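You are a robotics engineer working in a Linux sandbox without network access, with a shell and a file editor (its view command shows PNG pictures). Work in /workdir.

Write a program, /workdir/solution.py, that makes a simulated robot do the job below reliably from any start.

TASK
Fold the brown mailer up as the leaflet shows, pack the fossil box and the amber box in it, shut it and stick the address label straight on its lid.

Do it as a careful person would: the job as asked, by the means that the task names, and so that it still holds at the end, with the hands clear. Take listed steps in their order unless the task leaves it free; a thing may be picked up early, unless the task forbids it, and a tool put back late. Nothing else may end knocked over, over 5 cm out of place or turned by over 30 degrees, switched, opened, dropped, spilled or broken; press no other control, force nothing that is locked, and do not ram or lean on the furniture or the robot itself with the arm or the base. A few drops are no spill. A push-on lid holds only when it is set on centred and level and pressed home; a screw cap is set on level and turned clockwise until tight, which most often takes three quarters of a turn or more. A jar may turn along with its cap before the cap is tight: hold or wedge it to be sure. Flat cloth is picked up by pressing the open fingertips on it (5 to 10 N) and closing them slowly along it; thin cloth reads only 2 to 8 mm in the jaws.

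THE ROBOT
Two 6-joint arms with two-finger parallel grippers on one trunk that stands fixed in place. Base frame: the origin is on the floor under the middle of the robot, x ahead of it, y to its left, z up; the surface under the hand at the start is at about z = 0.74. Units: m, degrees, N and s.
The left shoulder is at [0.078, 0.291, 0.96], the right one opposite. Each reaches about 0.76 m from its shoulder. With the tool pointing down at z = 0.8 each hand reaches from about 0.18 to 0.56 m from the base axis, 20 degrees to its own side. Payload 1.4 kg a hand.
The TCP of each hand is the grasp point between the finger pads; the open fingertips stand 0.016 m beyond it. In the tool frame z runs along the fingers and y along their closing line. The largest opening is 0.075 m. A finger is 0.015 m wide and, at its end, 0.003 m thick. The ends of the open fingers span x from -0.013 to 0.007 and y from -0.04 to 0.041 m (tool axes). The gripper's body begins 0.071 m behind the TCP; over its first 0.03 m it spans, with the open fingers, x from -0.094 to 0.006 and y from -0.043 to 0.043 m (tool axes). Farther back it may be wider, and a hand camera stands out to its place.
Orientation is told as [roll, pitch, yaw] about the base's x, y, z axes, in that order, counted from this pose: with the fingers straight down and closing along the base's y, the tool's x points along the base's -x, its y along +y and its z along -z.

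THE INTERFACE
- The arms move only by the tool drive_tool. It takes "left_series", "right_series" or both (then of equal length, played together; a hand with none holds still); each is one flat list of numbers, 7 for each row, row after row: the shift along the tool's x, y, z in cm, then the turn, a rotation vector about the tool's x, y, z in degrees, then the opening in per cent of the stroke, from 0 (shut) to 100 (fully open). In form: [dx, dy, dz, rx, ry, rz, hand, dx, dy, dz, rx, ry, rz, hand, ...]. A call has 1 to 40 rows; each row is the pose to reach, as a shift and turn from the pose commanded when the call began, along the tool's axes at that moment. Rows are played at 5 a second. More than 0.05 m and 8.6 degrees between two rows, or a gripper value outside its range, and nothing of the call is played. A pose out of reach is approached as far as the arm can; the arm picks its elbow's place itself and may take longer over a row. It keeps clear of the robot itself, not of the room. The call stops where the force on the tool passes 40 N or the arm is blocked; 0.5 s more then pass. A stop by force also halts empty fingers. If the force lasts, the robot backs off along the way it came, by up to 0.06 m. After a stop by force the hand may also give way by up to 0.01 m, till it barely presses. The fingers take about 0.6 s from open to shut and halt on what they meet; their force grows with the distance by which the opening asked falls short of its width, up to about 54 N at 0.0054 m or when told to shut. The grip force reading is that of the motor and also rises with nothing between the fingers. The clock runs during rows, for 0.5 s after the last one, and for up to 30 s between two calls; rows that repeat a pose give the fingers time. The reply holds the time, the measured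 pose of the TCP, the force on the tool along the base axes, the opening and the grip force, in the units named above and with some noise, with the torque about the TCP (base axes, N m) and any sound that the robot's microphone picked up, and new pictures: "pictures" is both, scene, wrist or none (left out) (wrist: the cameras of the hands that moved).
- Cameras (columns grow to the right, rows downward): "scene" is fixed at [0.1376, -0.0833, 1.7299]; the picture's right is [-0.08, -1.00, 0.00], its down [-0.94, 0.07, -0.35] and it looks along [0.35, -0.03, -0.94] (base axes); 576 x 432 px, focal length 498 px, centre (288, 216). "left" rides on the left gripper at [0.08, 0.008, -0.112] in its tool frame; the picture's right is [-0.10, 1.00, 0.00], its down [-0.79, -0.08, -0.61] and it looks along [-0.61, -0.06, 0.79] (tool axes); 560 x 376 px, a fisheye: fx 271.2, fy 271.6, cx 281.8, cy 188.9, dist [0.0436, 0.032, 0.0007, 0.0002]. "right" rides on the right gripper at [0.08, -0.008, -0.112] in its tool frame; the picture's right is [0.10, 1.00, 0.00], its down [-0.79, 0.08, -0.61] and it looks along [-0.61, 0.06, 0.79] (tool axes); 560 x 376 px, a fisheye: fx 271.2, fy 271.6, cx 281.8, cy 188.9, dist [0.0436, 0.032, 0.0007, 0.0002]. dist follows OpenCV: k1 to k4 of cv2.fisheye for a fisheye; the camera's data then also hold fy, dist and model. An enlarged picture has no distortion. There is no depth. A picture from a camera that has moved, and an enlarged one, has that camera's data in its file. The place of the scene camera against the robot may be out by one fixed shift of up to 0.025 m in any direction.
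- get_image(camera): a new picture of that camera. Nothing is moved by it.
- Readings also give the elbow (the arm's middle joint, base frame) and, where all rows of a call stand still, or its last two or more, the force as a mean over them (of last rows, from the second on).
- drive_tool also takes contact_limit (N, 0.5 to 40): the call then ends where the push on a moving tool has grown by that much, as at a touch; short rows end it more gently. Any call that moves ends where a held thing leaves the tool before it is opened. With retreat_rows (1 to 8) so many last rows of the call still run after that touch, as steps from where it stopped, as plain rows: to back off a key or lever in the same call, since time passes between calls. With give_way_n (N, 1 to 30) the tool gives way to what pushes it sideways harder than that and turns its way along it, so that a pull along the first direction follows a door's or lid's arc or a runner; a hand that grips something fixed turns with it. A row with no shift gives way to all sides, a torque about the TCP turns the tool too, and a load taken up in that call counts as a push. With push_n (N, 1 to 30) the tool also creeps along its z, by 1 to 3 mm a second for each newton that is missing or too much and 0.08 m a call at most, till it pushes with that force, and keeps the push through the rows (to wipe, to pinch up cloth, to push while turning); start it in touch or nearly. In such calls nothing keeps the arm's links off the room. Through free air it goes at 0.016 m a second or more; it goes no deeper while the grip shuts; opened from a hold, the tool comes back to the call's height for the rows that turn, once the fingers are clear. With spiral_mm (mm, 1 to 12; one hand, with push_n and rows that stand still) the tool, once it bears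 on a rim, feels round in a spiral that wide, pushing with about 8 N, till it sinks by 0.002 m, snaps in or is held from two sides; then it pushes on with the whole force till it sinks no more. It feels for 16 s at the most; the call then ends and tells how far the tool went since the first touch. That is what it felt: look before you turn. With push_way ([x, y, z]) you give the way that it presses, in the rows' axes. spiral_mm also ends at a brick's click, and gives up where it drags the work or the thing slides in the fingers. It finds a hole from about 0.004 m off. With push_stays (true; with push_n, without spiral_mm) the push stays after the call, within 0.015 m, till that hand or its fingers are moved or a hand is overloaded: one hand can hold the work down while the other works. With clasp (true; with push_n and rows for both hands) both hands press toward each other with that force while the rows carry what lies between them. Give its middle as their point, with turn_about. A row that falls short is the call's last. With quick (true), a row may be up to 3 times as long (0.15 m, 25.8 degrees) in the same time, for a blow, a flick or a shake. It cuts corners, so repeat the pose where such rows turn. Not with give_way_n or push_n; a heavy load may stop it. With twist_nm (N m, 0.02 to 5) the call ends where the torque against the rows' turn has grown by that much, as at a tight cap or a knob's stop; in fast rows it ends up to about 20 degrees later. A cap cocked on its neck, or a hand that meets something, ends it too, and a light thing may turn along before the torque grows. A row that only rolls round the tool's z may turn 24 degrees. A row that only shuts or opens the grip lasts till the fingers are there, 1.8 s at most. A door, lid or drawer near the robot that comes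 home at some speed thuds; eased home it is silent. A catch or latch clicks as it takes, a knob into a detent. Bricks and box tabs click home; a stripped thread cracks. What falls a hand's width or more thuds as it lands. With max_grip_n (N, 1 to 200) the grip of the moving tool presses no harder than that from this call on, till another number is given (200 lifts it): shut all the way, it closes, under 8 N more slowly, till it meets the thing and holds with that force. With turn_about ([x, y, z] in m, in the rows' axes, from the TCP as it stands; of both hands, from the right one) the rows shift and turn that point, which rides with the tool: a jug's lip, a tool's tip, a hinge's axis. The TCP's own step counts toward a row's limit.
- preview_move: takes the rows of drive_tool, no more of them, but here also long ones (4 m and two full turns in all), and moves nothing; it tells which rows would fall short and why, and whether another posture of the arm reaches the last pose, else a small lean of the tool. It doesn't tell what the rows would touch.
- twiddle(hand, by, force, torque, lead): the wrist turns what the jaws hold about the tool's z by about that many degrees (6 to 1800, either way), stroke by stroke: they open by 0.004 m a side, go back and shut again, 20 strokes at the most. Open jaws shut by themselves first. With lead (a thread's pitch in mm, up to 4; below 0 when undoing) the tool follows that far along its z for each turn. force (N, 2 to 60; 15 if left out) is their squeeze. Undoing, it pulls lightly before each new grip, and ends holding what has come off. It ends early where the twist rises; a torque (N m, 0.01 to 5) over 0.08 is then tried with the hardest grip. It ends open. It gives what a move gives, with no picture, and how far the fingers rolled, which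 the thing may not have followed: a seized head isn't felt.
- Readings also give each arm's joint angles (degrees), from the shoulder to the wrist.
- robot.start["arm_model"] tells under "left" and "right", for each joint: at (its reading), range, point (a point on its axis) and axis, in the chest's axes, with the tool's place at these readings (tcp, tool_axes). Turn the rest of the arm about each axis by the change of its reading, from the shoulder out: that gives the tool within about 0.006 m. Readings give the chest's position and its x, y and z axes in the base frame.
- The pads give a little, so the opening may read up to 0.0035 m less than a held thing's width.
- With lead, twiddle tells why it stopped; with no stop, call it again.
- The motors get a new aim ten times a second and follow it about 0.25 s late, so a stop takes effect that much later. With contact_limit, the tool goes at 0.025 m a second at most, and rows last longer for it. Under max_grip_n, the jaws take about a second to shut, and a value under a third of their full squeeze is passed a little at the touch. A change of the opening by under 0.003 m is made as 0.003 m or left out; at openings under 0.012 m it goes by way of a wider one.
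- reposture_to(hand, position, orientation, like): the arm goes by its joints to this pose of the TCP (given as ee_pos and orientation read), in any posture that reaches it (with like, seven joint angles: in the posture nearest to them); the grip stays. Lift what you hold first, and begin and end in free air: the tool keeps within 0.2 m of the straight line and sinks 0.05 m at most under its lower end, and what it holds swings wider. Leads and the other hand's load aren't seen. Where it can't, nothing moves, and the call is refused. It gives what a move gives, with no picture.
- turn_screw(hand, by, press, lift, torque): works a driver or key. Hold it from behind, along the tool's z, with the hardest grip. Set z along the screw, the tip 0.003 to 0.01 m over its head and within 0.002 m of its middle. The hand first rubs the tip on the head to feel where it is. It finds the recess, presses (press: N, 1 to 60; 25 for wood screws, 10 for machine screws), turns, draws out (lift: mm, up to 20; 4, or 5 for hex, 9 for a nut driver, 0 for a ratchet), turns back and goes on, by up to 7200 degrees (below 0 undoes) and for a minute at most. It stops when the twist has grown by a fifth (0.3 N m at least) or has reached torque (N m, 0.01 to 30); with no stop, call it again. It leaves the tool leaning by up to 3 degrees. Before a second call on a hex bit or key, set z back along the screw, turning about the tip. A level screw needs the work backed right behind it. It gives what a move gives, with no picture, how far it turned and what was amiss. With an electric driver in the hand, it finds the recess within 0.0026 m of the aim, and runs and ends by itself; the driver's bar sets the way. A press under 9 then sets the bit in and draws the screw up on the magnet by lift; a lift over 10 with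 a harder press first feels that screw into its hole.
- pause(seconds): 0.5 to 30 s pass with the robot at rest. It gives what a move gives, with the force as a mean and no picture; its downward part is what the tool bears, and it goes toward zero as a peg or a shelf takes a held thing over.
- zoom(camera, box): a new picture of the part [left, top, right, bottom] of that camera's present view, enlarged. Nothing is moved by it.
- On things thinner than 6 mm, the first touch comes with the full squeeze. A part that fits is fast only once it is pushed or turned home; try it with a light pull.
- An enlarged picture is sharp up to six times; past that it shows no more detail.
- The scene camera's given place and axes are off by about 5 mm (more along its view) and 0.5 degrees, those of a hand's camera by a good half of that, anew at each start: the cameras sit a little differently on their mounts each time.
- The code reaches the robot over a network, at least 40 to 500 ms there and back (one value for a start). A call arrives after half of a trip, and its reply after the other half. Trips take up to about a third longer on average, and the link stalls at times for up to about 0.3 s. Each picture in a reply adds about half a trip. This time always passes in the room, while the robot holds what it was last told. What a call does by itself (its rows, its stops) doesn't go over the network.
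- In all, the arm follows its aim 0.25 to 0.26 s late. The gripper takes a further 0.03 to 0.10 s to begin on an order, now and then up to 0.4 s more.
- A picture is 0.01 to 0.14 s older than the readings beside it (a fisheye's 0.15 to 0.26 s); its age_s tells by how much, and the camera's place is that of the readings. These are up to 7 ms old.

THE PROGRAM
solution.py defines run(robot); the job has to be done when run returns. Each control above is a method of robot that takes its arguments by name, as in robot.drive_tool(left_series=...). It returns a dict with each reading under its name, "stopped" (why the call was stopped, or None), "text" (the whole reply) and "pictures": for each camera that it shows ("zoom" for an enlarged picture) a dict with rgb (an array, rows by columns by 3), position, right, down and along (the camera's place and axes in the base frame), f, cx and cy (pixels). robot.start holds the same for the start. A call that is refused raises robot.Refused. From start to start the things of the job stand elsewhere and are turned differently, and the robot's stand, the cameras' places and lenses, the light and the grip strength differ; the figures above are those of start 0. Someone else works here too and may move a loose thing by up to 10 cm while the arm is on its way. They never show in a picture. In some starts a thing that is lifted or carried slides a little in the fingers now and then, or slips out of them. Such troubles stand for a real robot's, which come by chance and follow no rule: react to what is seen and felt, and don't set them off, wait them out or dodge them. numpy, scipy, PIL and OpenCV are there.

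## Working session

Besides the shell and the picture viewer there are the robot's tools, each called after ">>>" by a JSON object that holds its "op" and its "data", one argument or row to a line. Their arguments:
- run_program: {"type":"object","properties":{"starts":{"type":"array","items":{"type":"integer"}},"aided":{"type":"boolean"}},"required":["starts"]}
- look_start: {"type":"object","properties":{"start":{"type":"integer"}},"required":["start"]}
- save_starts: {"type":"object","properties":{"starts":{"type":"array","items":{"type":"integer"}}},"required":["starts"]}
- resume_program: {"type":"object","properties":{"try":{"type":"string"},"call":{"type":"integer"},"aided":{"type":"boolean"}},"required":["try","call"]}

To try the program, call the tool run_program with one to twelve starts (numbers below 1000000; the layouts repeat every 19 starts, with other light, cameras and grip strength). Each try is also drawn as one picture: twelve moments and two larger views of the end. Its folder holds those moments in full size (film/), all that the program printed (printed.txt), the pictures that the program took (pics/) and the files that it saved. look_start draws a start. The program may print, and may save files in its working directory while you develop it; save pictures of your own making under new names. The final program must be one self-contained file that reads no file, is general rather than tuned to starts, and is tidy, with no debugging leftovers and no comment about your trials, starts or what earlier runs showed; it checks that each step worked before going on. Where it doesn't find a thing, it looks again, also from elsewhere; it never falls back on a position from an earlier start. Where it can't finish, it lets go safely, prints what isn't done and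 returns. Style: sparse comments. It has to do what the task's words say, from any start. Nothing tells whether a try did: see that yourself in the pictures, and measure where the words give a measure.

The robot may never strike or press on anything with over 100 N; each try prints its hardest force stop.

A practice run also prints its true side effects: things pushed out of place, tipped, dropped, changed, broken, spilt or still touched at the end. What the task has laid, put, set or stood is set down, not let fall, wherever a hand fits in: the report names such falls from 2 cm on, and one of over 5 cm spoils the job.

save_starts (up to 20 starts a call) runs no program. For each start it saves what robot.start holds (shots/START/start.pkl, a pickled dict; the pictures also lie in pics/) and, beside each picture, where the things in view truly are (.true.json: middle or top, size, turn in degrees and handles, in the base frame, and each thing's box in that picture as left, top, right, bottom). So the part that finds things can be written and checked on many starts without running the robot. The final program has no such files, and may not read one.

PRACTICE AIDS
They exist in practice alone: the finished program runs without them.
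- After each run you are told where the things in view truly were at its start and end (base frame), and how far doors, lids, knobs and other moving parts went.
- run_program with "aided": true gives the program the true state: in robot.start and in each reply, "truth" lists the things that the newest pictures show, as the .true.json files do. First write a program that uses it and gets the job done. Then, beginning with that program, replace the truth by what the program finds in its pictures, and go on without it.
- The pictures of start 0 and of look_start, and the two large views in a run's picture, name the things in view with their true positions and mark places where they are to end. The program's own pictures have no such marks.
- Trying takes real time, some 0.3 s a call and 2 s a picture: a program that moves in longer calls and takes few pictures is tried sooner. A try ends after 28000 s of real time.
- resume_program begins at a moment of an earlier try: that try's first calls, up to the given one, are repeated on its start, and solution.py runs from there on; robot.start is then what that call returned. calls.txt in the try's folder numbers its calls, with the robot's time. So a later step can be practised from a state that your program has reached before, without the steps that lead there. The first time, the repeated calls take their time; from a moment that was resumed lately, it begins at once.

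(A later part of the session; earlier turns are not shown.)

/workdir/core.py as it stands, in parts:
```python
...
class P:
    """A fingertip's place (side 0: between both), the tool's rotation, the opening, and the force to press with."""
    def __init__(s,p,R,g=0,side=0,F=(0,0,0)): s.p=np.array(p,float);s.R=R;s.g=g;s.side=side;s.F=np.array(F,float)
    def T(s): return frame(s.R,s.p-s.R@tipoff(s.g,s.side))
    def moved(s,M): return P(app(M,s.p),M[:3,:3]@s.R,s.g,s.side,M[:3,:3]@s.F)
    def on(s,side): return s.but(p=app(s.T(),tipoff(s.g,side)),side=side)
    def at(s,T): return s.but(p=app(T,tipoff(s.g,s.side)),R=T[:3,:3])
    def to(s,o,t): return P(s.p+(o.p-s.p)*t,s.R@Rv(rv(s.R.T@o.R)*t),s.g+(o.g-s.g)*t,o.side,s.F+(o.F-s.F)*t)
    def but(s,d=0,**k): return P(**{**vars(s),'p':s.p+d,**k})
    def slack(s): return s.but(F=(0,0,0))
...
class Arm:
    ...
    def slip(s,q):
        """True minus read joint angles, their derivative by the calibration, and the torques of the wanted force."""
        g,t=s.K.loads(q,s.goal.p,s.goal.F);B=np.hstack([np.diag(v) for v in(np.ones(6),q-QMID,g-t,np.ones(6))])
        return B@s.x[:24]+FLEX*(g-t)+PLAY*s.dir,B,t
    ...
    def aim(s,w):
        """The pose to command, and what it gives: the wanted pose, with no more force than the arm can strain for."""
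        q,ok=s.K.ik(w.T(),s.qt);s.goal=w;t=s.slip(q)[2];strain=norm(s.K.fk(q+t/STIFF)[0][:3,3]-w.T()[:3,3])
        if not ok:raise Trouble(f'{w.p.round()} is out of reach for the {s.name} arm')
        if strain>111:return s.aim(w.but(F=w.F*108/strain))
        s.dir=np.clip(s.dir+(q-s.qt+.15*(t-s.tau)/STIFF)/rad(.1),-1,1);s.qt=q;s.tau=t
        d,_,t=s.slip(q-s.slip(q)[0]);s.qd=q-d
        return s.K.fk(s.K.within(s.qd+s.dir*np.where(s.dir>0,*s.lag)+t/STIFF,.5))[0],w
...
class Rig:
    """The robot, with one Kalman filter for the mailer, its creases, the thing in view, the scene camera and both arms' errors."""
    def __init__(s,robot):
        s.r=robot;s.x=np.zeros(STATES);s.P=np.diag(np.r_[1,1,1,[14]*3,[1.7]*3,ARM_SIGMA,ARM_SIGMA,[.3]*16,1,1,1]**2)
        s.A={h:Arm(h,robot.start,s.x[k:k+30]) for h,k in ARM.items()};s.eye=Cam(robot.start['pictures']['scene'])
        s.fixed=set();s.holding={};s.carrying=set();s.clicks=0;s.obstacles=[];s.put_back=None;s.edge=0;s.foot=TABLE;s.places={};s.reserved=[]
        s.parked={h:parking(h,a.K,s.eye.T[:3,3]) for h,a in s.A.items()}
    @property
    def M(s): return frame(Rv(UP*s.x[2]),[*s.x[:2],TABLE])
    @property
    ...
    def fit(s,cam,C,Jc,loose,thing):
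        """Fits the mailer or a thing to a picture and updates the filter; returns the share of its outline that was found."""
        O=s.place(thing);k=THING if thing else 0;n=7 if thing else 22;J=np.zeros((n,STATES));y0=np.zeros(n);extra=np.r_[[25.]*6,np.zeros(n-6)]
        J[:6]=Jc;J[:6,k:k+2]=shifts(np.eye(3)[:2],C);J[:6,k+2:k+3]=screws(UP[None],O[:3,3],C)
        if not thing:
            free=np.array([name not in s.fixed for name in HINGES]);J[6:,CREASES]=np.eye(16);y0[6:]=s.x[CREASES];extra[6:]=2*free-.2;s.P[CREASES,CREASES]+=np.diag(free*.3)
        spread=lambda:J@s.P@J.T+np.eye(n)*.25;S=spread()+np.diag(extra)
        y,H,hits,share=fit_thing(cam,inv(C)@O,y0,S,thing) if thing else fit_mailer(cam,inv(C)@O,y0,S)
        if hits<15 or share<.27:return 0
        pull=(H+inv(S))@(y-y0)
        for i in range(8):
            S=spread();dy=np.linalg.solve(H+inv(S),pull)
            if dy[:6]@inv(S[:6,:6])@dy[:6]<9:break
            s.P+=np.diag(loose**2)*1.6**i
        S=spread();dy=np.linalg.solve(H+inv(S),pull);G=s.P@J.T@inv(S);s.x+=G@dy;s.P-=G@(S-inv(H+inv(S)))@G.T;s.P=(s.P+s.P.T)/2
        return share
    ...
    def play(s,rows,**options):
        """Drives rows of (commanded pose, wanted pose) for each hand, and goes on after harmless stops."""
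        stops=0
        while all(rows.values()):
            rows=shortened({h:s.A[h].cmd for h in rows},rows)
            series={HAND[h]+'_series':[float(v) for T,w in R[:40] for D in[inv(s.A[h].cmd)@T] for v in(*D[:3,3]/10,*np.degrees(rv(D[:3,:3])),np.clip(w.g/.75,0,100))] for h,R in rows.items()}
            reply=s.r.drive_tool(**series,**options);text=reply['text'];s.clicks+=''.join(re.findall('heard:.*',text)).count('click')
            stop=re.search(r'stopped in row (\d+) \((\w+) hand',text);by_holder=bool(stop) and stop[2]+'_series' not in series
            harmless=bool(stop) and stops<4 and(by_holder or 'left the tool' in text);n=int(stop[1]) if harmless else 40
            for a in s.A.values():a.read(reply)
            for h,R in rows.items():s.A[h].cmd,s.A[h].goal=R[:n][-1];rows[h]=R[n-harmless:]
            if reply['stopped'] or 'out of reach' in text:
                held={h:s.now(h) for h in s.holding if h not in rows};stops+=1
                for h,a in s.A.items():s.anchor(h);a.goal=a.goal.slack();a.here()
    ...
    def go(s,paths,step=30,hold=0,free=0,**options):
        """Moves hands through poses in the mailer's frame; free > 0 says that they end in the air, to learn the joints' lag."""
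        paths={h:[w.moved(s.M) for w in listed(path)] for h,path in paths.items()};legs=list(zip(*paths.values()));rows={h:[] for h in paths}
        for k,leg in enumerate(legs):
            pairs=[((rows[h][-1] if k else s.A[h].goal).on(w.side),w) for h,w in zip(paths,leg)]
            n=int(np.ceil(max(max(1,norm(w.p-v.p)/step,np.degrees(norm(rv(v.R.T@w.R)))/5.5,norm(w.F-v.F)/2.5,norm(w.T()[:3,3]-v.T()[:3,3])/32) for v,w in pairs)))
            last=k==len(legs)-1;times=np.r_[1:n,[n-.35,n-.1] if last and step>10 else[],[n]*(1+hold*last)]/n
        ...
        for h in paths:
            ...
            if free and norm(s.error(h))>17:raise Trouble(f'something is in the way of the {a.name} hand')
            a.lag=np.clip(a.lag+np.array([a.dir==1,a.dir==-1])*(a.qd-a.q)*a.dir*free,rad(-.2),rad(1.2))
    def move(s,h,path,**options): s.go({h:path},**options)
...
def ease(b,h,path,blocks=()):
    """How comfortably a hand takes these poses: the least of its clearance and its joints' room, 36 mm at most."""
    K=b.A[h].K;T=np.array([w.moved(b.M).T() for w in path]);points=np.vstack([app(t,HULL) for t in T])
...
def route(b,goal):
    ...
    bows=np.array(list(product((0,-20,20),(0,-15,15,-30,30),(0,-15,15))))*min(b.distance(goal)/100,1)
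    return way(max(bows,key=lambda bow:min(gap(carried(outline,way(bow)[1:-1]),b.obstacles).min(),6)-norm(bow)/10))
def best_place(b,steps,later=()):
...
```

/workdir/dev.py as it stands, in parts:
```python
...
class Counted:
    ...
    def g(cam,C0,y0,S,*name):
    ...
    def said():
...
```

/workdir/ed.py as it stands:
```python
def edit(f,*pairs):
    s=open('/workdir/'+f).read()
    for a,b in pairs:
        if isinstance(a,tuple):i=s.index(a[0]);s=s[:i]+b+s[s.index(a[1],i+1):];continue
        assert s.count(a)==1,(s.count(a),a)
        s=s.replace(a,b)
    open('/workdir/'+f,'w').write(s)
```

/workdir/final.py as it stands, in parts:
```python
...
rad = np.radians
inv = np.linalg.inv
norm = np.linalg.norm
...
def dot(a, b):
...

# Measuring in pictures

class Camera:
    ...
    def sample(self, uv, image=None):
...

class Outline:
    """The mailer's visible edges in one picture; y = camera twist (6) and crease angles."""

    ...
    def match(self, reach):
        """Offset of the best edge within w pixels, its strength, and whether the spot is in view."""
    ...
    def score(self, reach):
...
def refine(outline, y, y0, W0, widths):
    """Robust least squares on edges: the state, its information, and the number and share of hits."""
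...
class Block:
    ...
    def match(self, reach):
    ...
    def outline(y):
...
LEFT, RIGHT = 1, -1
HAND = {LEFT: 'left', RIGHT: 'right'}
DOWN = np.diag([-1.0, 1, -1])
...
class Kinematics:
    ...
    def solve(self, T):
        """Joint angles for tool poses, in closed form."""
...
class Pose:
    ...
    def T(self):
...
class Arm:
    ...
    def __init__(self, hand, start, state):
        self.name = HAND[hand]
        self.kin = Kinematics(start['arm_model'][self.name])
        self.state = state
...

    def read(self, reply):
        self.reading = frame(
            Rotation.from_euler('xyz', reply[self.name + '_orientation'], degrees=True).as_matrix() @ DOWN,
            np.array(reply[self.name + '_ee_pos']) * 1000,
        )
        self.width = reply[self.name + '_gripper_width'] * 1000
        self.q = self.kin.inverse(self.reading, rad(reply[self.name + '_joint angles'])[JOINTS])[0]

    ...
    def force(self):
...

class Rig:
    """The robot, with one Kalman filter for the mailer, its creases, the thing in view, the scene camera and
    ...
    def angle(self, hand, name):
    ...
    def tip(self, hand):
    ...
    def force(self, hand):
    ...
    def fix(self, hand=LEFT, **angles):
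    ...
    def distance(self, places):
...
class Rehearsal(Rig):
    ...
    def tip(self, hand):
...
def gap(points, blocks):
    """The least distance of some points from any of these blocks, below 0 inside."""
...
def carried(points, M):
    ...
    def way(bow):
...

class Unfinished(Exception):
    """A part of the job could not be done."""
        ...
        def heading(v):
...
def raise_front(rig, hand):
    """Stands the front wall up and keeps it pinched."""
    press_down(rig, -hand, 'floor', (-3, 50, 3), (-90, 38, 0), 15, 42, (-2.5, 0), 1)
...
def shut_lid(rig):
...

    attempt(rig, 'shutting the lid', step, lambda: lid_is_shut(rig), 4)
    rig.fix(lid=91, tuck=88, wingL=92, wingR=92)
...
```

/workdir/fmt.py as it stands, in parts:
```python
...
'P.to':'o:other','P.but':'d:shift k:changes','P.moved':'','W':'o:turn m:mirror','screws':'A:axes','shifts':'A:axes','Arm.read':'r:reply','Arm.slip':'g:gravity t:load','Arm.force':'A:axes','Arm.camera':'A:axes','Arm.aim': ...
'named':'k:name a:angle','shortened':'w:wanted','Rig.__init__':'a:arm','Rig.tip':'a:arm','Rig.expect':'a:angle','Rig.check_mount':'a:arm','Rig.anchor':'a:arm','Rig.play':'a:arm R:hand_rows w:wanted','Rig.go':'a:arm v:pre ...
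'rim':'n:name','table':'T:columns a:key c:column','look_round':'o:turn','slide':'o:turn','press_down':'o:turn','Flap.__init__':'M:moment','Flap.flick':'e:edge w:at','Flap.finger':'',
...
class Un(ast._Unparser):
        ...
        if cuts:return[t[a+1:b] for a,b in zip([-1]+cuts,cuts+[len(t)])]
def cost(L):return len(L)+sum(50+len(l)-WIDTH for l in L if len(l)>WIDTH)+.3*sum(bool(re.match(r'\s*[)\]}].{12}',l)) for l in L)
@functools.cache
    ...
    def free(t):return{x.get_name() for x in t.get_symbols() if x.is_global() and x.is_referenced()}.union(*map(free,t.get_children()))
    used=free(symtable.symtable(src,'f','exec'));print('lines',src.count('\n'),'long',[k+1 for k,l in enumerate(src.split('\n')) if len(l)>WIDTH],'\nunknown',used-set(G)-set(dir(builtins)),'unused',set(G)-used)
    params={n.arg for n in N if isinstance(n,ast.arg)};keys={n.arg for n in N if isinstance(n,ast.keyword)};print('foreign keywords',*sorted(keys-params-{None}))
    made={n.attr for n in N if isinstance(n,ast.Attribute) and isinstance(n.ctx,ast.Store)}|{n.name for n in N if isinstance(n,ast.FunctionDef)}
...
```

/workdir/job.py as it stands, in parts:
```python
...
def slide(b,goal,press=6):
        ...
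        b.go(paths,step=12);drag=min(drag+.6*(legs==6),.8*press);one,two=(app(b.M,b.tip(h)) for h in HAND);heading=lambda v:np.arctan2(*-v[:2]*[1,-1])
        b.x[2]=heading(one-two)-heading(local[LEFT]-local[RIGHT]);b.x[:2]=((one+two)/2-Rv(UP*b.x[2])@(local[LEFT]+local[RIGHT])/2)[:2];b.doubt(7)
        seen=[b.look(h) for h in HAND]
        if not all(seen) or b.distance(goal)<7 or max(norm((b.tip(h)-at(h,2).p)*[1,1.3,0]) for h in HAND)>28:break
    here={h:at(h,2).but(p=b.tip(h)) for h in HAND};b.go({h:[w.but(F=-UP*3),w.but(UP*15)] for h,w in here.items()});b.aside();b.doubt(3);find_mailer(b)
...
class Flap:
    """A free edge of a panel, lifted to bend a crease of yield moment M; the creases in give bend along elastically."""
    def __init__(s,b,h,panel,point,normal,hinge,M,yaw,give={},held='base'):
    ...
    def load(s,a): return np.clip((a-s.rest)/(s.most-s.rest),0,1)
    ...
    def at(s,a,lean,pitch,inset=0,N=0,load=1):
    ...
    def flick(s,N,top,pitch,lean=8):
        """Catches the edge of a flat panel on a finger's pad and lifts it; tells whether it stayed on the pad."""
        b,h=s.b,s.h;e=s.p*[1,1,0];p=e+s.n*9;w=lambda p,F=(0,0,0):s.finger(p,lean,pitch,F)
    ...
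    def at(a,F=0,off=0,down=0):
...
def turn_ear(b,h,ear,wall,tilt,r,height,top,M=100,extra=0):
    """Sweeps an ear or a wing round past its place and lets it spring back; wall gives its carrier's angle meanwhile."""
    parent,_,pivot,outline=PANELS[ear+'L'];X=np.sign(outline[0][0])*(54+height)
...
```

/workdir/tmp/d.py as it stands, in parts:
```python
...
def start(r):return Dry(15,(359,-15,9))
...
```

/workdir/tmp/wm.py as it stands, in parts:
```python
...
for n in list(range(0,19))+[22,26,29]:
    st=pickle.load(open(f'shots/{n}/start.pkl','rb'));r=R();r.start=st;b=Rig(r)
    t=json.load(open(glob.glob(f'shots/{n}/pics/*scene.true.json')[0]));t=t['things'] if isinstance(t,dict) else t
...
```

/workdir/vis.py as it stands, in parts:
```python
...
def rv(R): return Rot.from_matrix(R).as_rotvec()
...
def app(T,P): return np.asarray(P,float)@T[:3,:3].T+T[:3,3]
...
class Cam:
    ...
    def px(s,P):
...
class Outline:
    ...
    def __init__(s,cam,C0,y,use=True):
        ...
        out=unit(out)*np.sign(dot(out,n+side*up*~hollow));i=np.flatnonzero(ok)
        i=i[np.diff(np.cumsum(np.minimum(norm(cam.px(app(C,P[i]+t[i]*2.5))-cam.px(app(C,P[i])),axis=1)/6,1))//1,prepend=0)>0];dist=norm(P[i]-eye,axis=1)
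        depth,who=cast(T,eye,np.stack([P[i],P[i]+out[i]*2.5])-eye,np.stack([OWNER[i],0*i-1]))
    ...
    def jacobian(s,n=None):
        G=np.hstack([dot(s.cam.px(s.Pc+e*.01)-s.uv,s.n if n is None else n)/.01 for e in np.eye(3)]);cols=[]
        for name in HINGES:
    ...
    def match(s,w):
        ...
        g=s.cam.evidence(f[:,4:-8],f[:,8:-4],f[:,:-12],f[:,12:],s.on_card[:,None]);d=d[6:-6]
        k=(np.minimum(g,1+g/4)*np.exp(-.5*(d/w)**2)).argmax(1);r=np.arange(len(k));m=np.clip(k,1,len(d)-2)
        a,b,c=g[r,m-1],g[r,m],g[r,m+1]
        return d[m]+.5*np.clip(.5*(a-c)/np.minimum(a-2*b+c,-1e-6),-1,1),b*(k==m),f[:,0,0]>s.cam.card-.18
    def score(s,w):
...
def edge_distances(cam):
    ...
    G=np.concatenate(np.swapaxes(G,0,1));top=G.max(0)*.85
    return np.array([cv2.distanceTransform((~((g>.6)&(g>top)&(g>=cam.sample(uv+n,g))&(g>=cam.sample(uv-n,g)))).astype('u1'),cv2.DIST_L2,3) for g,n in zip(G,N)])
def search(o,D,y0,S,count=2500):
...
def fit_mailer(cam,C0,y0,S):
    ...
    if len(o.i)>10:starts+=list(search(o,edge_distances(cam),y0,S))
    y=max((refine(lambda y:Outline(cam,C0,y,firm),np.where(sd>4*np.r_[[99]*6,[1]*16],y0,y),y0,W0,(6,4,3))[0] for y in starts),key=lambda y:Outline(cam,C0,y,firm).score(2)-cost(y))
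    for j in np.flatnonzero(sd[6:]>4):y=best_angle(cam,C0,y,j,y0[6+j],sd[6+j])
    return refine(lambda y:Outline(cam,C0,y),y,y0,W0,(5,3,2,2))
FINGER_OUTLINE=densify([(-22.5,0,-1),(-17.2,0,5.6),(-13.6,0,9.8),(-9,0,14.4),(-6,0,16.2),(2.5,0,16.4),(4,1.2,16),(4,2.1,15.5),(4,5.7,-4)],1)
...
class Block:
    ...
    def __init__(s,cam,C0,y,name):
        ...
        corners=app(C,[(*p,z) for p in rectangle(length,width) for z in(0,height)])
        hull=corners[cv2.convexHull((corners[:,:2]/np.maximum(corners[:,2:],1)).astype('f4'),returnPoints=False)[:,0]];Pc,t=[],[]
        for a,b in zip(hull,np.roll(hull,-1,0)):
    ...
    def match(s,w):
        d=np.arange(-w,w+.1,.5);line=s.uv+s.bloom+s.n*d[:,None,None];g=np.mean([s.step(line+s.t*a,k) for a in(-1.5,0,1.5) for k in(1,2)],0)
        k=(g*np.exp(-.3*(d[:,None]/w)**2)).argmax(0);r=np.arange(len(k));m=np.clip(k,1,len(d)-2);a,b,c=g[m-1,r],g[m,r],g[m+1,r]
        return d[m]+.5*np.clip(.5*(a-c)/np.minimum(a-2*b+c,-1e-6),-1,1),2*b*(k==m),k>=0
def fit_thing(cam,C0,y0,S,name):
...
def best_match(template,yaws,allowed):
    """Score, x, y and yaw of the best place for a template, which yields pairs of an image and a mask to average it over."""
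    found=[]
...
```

```bash
cd /workdir && python3 - <<'E'
from ed import edit
import re
edit('vis.py',("Score, x, y and yaw of the best place for a template, which yields pairs of an image and a mask to average it over.","Score, x, y and yaw of the best place for a template: images, each with a mask to average it over."))
edit('core.py',("A fingertip's place (side 0: between both), the tool's rotation, the opening, and the force to press with.","A fingertip's place (side 0: between both), the tool's rotation, the opening and the force."),
("True minus read joint angles, their derivative by the calibration, and the torques of the wanted force.","True minus read joint angles, their derivative by the calibration, and the force's torques."),
("The pose to command, and what it gives: the wanted pose, with no more force than the arm can strain for.","The pose to command, and the wanted pose with no more force than the arm can strain for."),
("The robot, with one Kalman filter for the mailer, its creases, the thing in view, the scene camera and both arms' errors.","The robot, with one Kalman filter for the mailer, a thing in view and the cameras' and arms' errors."),
("Fits the mailer or a thing to a picture and updates the filter; returns the share of its outline that was found.","Updates the filter from a picture of the mailer or a thing; returns the share of outline found."),
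("Moves hands through poses in the mailer's frame; free > 0 says that they end in the air, to learn the joints' lag.","Moves hands through poses in the mailer's frame; free: they end in the air, showing their lag."),
("How comfortably a hand takes these poses: the least of its clearance and its joints' room, 36 mm at most.","The least of a hand's clearance and its joints' room in these poses, 36 mm at most."))
edit('job.py',("A free edge of a panel, lifted to bend a crease of yield moment M; the creases in give bend along elastically.","A panel's free edge, lifted to bend a crease; the creases in give bend along elastically."),
("Catches the edge of a flat panel on a finger's pad and lifts it; tells whether it stayed on the pad.","Catches a flat panel's edge on a finger's pad and lifts it; tells whether it stayed there."),
("Sweeps an ear or a wing round past its place and lets it spring back; wall gives its carrier's angle meanwhile.","Sweeps an ear or a wing past its place and lets it spring back; wall gives its carrier's angle."))
edit('fmt.py',("used=free(symtable.symtable(src,'f','exec'))","used=set().union(*map(free,symtable.symtable(src,'f','exec').get_children()))"),(",'unused',set(G)-used",""),("print('foreign keywords',*sorted(keys-params-{None}))","print('foreign keywords',*sorted(keys-params-{None}),'| short',*sorted(k for k in keys if k and len(k)<3))"))
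E
python3 fmt.py 2>&1 | tail -8 | cut -c1-400; grep -c '^ *"""$' final.py; grep -nE '^ *([-+*/@&|] |[])}].{6,})' final.py | cut -c1-100
```

```text
lines 3028 long [] 
unknown set()
foreign keywords arms axis borderMode borderType box carrying cov default degrees earB earBL earBR earF holding indexing keepdims like max_grip_n mode order orientation position prepend rcond returnPoints return_index wing wingL wingR | short F R X Y p
foreign attributes Refused add all any append argmax as_euler as_matrix as_rotvec astype copy count discard drive_tool findall from_euler from_matrix get get_image hand hinge items join max mean min moment panel pause pop random ravel reposture_to reshape rig round shape standard_normal start sum tolist transpose update values zoom
never read set()
1
252:        ) - noise / 0.1
309:            + owner[:, :3, 3]
322:        ) & ((CREASE == 0) | (bend[:, 0] > 20))
331:                            - cam.pixel(transform(C, points[i])),
334:                        / 6,
372:                / 0.01
402:        ), b * (k == m), profile[:, 0, 0] > self.cam.card - 0.18
451:                        & (g >= cam.sample(uv - normal, g))
453:                ).astype('u1'),
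482:        ) * RNG.random((count, 1)) @ V.T
564:            )[..., 0]
609:            )[:, 0]
646:        ), 2 * b * (k == m), k >= 0
661:    ).T / 0.01
704:        ) * allowed
854:        )[::2] @ [1, 1j] - (centre[0] - pivots[3, 0]) * np.exp(-1j * pitch)
1048:        )[0], wanted
1109:        ) if thing else self.mailer
1259:                + '_series': [
1351:                + np.array([arm.direction == 1, arm.direction == -1]) * (arm.q_aim - arm.q) * a
1352:                * free,
1385:        ] + path
1465:    + [ring((-80, -8), (-36, 36), z) for z in (-135, -170)]
1466:    + [ring((72, 98), (-22, 22), z) for z in (-100, -128)]
1467:    + [[(x, y, z) for x, z in ((-95, -40), (-60, -28), (4, -25)) for y in (-25, 25)]]
1595:            - norm(bow) / 10,
1837:        ) > 28:
1992:            + [self.at(a, lean, pitch, 0, N) for a in (7, 14, top)],
2127:        + [flap.at(flap.rest - 12, *tilt(flap.rest)[:2], inset) for inset in (14, -25)],
2381:        ) * across(outer + phi) + (2.5 + off) * across(outer + phi - 90)
2538:        ).moved(inv(rig.mailer))
2549:        ) - abs(how[1]) / 2
2820:    ] + [grip(at(tilt), opening) for opening in range(60, -1, -10)] + peel
```

```bash
cd /workdir && python3 - <<'E'
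from ed import edit
edit('fmt.py',(r"""+.3*sum(bool(re.match(r'\s*[)\]}].{12}',l)) for l in L)""",r"""+2.5*sum(bool(re.match(r'\s*[)\]}].{3}',l)) for l in L)"""))
edit('vis.py',
("        i=i[np.diff(np.cumsum(np.minimum(norm(cam.px(app(C,P[i]+t[i]*2.5))-cam.px(app(C,P[i])),axis=1)/6,1))//1,prepend=0)>0];",
 "        spacing=norm(cam.px(app(C,P[i]+t[i]*2.5))-cam.px(app(C,P[i])),axis=1);i=i[np.diff(np.cumsum(np.minimum(spacing/6,1))//1,prepend=0)>0];"),
("    return np.array([cv2.distanceTransform((~((g>.6)&(g>top)&(g>=cam.sample(uv+n,g))&(g>=cam.sample(uv-n,g)))).astype('u1'),cv2.DIST_L2,3) for g,n in zip(G,N)])",
 "    ridges=[(g>.6)&(g>top)&(g>=cam.sample(uv+n,g))&(g>=cam.sample(uv-n,g)) for g,n in zip(G,N)]\n    return np.array([cv2.distanceTransform((~ridge).astype('u1'),cv2.DIST_L2,3) for ridge in ridges])"),
("        G=np.hstack([dot(s.cam.px(s.Pc+e*.01)-s.uv,s.n if n is None else n)/.01 for e in np.eye(3)]);cols=[]","        n=s.n if n is None else n;G=np.hstack([dot(s.cam.px(s.Pc+e*.01)-s.uv,n)/.01 for e in np.eye(3)]);cols=[]"),
("""        k=(np.minimum(g,1+g/4)*np.exp(-.5*(d/w)**2)).argmax(1);r=np.arange(len(k));m=np.clip(k,1,len(d)-2)
        a,b,c=g[r,m-1],g[r,m],g[r,m+1]
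        return d[m]+.5*np.clip(.5*(a-c)/np.minimum(a-2*b+c,-1e-6),-1,1),b*(k==m),f[:,0,0]>s.cam.card-.18""",
"""        off,best=peak(d,g,(np.minimum(g,1+g/4)*np.exp(-.5*(d/w)**2)).argmax(1));return off,best,f[:,0,0]>s.cam.card-.18"""),
("""        k=(g*np.exp(-.3*(d[:,None]/w)**2)).argmax(0);r=np.arange(len(k));m=np.clip(k,1,len(d)-2);a,b,c=g[m-1,r],g[m,r],g[m+1,r]
        return d[m]+.5*np.clip(.5*(a-c)/np.minimum(a-2*b+c,-1e-6),-1,1),2*b*(k==m),k>=0""",
"""        off,best=peak(d,g.T,(g.T*np.exp(-.3*(d/w)**2)).argmax(1));return off,2*best,np.ones(len(off),bool)"""),
("class Outline:",'''def peak(offsets,values,k):
    """Each row's peak at index k, between the samples: its offset and its height (0 at the row's end)."""
    m=np.clip(k,1,len(offsets)-2);a,b,c=(values[np.arange(len(k)),m+j] for j in(-1,0,1))
    return offsets[m]+.5*np.clip(.5*(a-c)/np.minimum(a-2*b+c,-1e-6),-1,1),b*(k==m)
class Outline:'''),
("    y=max((refine(lambda y:Outline(cam,C0,y,firm),np.where(sd>4*np.r_[[99]*6,[1]*16],y0,y),y0,W0,(6,4,3))[0] for y in starts),key=lambda y:Outline(cam,C0,y,firm).score(2)-cost(y))",
 "    unsure=np.r_[[False]*6,sd[6:]>4];outline=partial(Outline,cam,C0,use=firm);fits=[refine(outline,np.where(unsure,y0,y),y0,W0,(6,4,3))[0] for y in starts]\n    y=max(fits,key=lambda y:outline(y).score(2)-cost(y))"),
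("    for j in np.flatnonzero(sd[6:]>4):y=","    for j in np.flatnonzero(unsure[6:]):y="),
("    return refine(lambda y:Outline(cam,C0,y),y,","    return refine(partial(Outline,cam,C0),y,"),
("hull=corners[cv2.convexHull((corners[:,:2]/np.maximum(corners[:,2:],1)).astype('f4'),returnPoints=False)[:,0]];","flat=(corners[:,:2]/np.maximum(corners[:,2:],1)).astype('f4');hull=corners[cv2.convexHull(flat,returnPoints=False)[:,0]];"),
)
edit('core.py',
("""            series={HAND[h]+'_series':[float(v) for T,w in R[:40] for D in[inv(s.A[h].cmd)@T] for v in(*D[:3,3]/10,*np.degrees(rv(D[:3,:3])),np.clip(w.g/.75,0,100))] for h,R in rows.items()}""",
"""            series={HAND[h]+'_series':numbers(s.A[h].cmd,R[:40]) for h,R in rows.items()}"""),
("class Rig:",'''def numbers(start,rows):
    """Rows in the form that drive_tool takes."""
    steps=[(inv(start)@T,w.g) for T,w in rows]
    return [float(v) for D,g in steps for v in(*D[:3,3]/10,*np.degrees(rv(D[:3,:3])),np.clip(g/.75,0,100))]
def row_count(v,w,step):
    """How many rows it takes from one pose to the next."""
    turn=np.degrees(norm(rv(v.R.T@w.R)));shift=norm(w.T()[:3,3]-v.T()[:3,3])
    return int(np.ceil(max(1,norm(w.p-v.p)/step,turn/5.5,norm(w.F-v.F)/2.5,shift/32)))
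class Rig:'''),
("n=int(np.ceil(max(max(1,norm(w.p-v.p)/step,np.degrees(norm(rv(v.R.T@w.R)))/5.5,norm(w.F-v.F)/2.5,norm(w.T()[:3,3]-v.T()[:3,3])/32) for v,w in pairs)))","n=max(row_count(v,w,step) for v,w in pairs)"),
("            a.lag=np.clip(a.lag+np.array([a.dir==1,a.dir==-1])*(a.qd-a.q)*a.dir*free,rad(-.2),rad(1.2))","            behind=np.array([a.dir==1,a.dir==-1])*(a.qd-a.q)*a.dir;a.lag=np.clip(a.lag+behind*free,rad(-.2),rad(1.2))"),
("    return way(max(bows,key=lambda bow:min(gap(carried(outline,way(bow)[1:-1]),b.obstacles).min(),6)-norm(bow)/10))","    worth=lambda bow:min(gap(carried(outline,way(bow)[1:-1]),b.obstacles).min(),6)-norm(bow)/10;return way(max(bows,key=worth))"),
)
edit('job.py',
("        if not all(seen) or b.distance(goal)<7 or max(norm((b.tip(h)-at(h,2).p)*[1,1.3,0]) for h in HAND)>28:break","        slipped=max(norm((b.tip(h)-at(h,2).p)*[1,1.3,0]) for h in HAND)\n        if not all(seen) or b.distance(goal)<7 or slipped>28:break"),
("b.x[2]=heading(one-two)-heading(local[LEFT]-local[RIGHT])","b.x[2]=heading(one-two)-heading(local[LEFT]-local[RIGHT])"),
)
edit('fmt.py',("'shortened':'w:wanted',","'shortened':'w:wanted','numbers':'w:wanted','row_count':'v:previous w:wanted',"))
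E
python3 fmt.py 2>&1 | tail -8 | cut -c1-100; grep -nE '^ *([])}].{4,})' final.py | cut -c1-100; awk '{n=match($0,/[^ ]/)-1; if(n>=24)c++} END{print c}' final.py
cat > tmp/eq.py <<'E'
import pickle,glob,numpy as np,random
o={};exec(open('old/v101/vis.py').read(),o);n={};exec(open('final.py').read(),n)
F=sorted(glob.glob('runs/101_start240/fit_*.pkl'))[::9];d=0
for f in F:
    raw,C0,y0,S,y,name=pickle.load(open(f,'rb'));r=[]
    for g,c in((o,'Cam'),(n,'Camera')):
        g['RNG']=np.random.default_rng(1);r.append(g['fit_thing'](g[c](raw),C0,y0,S,name) if isinstance(name,str) else g['fit_mailer'](g[c](raw),C0,y0,S))
    d=max(d,abs(r[0][0]-r[1][0]).max(),abs(r[0][3]-r[1][3]))
print(len(F),d)
E
python3 tmp/eq.py; cat tmp/pl.py | head -20 | cut -c1-220
```

```text
lines 2997 long [] 
unknown set()
foreign keywords arms axis borderMode borderType box carrying cov default degrees earB earBL earBR e
foreign attributes Refused add all any append argmax as_euler as_matrix as_rotvec astype copy count 
never read set()
668:        ) * allowed
728:    )[:3]
1013:        )[0], wanted
2504:        ).moved(inv(rig.mailer))

18 0
exec(open('tmp/L2.py').read())
runs={}
for d in sorted(glob.glob('runs/09[034]_*')):
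    t=open(d+'/log.txt').read();m=re.search(r'STAGE 1 call (\d+)',t)
    if m and 'STAGE 2' in t:runs[int(d.split('start')[1])%19]=d[5:],int(m[1])
def clear(b,goal): return gap(carried(rim(b),route(b,goal)[1:-1]),b.obstacles).min()
for k,(run,n) in sorted(runs.items()):
    b=load(run,n);b.edge=vars(b).get('edge',0)
    if not b.parked:b.parked={h:parking(h,a.K,b.eye.T[:3,3]) for h,a in b.A.items()}
    out=f'{k:2d} {(b.x[:3]*[1,1,57.3]).round()}'
    for steps,later in((crease_steps,raise_steps),(raise_steps,lambda h:[]),(lambda h:do(raise_front,h),lambda h:do(raise_front,h)+side_steps(-h))):
        h=handier(b,steps,later);more=steps(h)+later(h) if later(h) else()
        if comfort_here(b,steps(h))>20 and(not more or comfort_here(b,more)>5):out+=f' | {h:2d} stays'
        else:
            w,p=best_place(b,steps(h),more);c=clear(b,p);b.x[:3]=p;out+=f' | {h:2d} {(p*[1,1,57.3]).round()} c{comfort_here(b,steps(h)):.0f} r{c:.0f}'
        if steps is crease_steps:b.expect(1,front=15,back=23)
        else:b.expect(1,back=86,earBL=-9,earBR=-9)
    print(re.sub(r' +',' ',out).replace('.',''))
```

```bash
cd /workdir && cat > tmp/fake.py <<'E'
# runs the compact and the formatted build on an ideal fake robot, compares their calls, and lists lines never run
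import pickle,sys,numpy as np,io,contextlib,hashlib,trace,ast
from scipy.spatial.transform import Rotation as Rot
src={'c':''.join(open(f+'.py').read() for f in('vis','core','job')),'f':open('final.py').read()}
ref={};exec(src['c'],ref);DOWN=ref['DOWN']
class Fake:
    class Refused(Exception):pass
    def __init__(s,n,seed):
        s.start=pickle.load(open(f'shots/{n}/start.pkl','rb'));s.r={k:v for k,v in s.start.items() if k.startswith(('left','right'))};s.K={h:ref['Kin'](s.start['arm_model'][h]) for h in('left','right')};s.log=[];s.rng=np.random.default_rng(seed);s.p=.03*(seed>0);s.limit=200
    def out(s,**k):return {**s.r,'text':'','stopped':None,**k}
    def put(s,h,T):
        s.r[h+'_ee_pos']=T[:3,3]/1000;s.r[h+'_orientation']=Rot.from_matrix(T[:3,:3]@DOWN).as_euler('xyz',degrees=True);s.r[h+'_joint angles']=np.degrees(np.insert(s.K[h].solve(T),2,0))
    def drive_tool(s,**a):
        s.log.append(str({k:np.round(v,2).tolist() for k,v in a.items()}));s.limit=a.get('max_grip_n',s.limit)
        for h in('left','right'):
            if h+'_series' in a:
                v=np.array(a[h+'_series'][-7:]);T=ref['frame'](Rot.from_euler('xyz',s.r[h+'_orientation'],degrees=True).as_matrix()@DOWN,np.array(s.r[h+'_ee_pos'])*1000)
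                s.put(h,T@ref['frame'](ref['Rv'](np.radians(v[3:6])),v[:3]*10));s.r[h+'_gripper_width']=max(v[6]*.00075,.047 if s.limit==14 else .003)
        if s.rng.random()<s.p:return s.out(stopped='force',text='stopped in row 1 (left hand): the force')
        return s.out(text='heard: click, click'*(a.get('max_grip_n')==13))
    def pause(s,**a):return s.out()
    def reposture_to(s,**a):return s.out()
    def get_image(s,camera):return s.out(pictures=s.start['pictures'])
    def zoom(s,camera,box):return s.out(pictures={'zoom':s.start['pictures'][camera]})
def go(k,n,seed):
    G={};exec(compile(src[k],k+'.py','exec'),G);R=Fake(n,seed);rng=np.random.default_rng(seed);G['Rig'].fit=lambda *a:.7*(rng.random()>.25*(seed>0));G['Rig'].check_pinch=lambda *a:None
    b=G['Rig'](R);said=io.StringIO()
    with contextlib.redirect_stdout(said):
        for what,stage in G['STAGES']:
            try:stage(b)
            except(G['Unfinished'],G['Trouble']) as e:
                print('!',what,e)
                if 'front wall up' in what:b.holding[1]='front';b.fix(front=90)
                if 'side' in what:b.fix(front=89,back=89)
                if 'shutting' in what:b.fix(lid=91,tuck=88)
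            except Exception as e:
                import traceback;print('!!',what,repr(e),[(f.name,f.lineno) for f in traceback.extract_tb(e.__traceback__)][-3:])
        G['give_up'](b)
    return R.log,said.getvalue()
n,seed=map(int,sys.argv[1:3]);hit=set();M=sys.monitoring;M.use_tool_id(3,'c');M.register_callback(3,M.events.LINE,lambda c,l:(c.co_filename=='f.py' and hit.add(l),M.DISABLE)[1]);M.set_events(3,M.events.LINE)
a,b=go('c',n,seed),go('f',n,seed);print(n,seed,len(a[0]),a[0]==b[0],[l[:150] for l in b[1].split('\n') if l[:1]=='!'])
pickle.dump(hit,open(f'tmp/hit_{n}_{seed}.pkl','wb'))
E
rm -f tmp/hit_*; nproc; (for p in "0 0" "3 1" "8 2" "14 3"; do OMP_NUM_THREADS=1 timeout 550 python3 tmp/fake.py $p 2>&1 | tail -3 | cut -c1-700 & done; wait)
```

```text
2
0 0 820 True ['! creasing the walls creasing the back wall', '! folding the first side rolling the left side wall', '! folding the second side rolling the right side wall', '! shutting the lid shutting the lid', '! sticking the label on sticking the label on']
14 3 676 True ['! creasing the walls creasing the back wall', '! folding the first side rolling the left side wall', '! folding the second side rolling the right side wall', '! shutting the lid shutting the lid', '! sticking the label on sticking the label on']
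3 1 684 True ['! creasing the walls creasing the back wall', '! folding the first side rolling the left side wall', '! folding the second side rolling the right side wall', '! shutting the lid shutting the lid', '! sticking the label on sticking the label on']
8 2 781 True ['! creasing the walls creasing the back wall', '! standing the back wall up moving the mailer', '! folding the first side rolling the right side wall', '! folding the second side rolling the right side wall', '! shutting the lid shutting the lid', '! sticking the label on sticking the label on']
```

```bash
cd /workdir && cat > tmp/cov.py <<'E'
import pickle,glob,ast
hit=set().union(*[pickle.load(open(f,'rb')) for f in glob.glob('tmp/hit_*.pkl')]);T=ast.parse(open('final.py').read());out=[]
for top in T.body:
  for f in(top.body if isinstance(top,ast.ClassDef) else[top]):
    if isinstance(f,ast.FunctionDef):
        S=[n for n in ast.walk(f) if isinstance(n,ast.stmt) and n is not f and not(isinstance(n,ast.Expr) and isinstance(n.value,ast.Constant))];m=[n for n in S if not hit&set(range(n.lineno,n.end_lineno+1))]
        if m and f.lineno>740:out.append(f'{f.name}:{len(m)}/{len(S)}')
print(*out)
E
python3 tmp/cov.py; cp final.py solution.py; mkdir -p old/v102; cp vis.py core.py job.py final.py fmt.py old/v102/; tail -32 solution.py
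```

```text
aim:1/14 fit:35/35 go:1/35 aside:1/7 check_pinch:2/2 search_mailer:1/12 look_round:1/22 settle:1/14 press_back:1/29 roll_side:5/26 lock_side:4/21 close_side:1/14 fold_over:1/4 fold_side:3/11 pack:3/15 lead_in:4/33 shut:2/21 lid_is_shut:8/8 lay_label:2/21 smooth_label:10/10 crease_walls:2/5 shut_lid:1/7 label_lid:2/8 give_up:3/8 run:9/9
STAGES = [
    ('finding the things', survey_table), ('creasing the walls', crease_walls),
    ('standing the back wall up', stand_back), ('standing the front wall up', stand_front),
    ('folding the first side', first_side), ('folding the second side', second_side),
    ('packing the boxes', pack_boxes), ('folding the wings and the tuck flap', fold_lid),
    ('shutting the lid', shut_lid), ('sticking the label on', label_lid)
]


def give_up(rig):
    """Sets down a box that is still held, and takes both hands away."""
    rig.holding.clear()
    if LEFT in rig.carrying:
        with suppress(Trouble):
            pose = rig.put_back.moved(inv(rig.mailer))
            rig.swing(LEFT, [pose.but(UP * 80, opening=0), pose.but(opening=0), pose], hold=3)
    rig.carrying.clear()
    for hand in HAND:
        withdraw(rig, hand)


def run(robot):
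    rig = Rig(robot)
    for k, (_, stage) in enumerate(STAGES):
        try:
            stage(rig)
        except (Unfinished, Trouble, robot.Refused, np.linalg.LinAlgError) as reason:
            print(f'Gave up: {reason}.')
            print('Not done:', ', '.join(what for what, _ in STAGES[k:]))
            give_up(rig)
            return
    print('The mailer is folded, packed, shut and labelled.')
```

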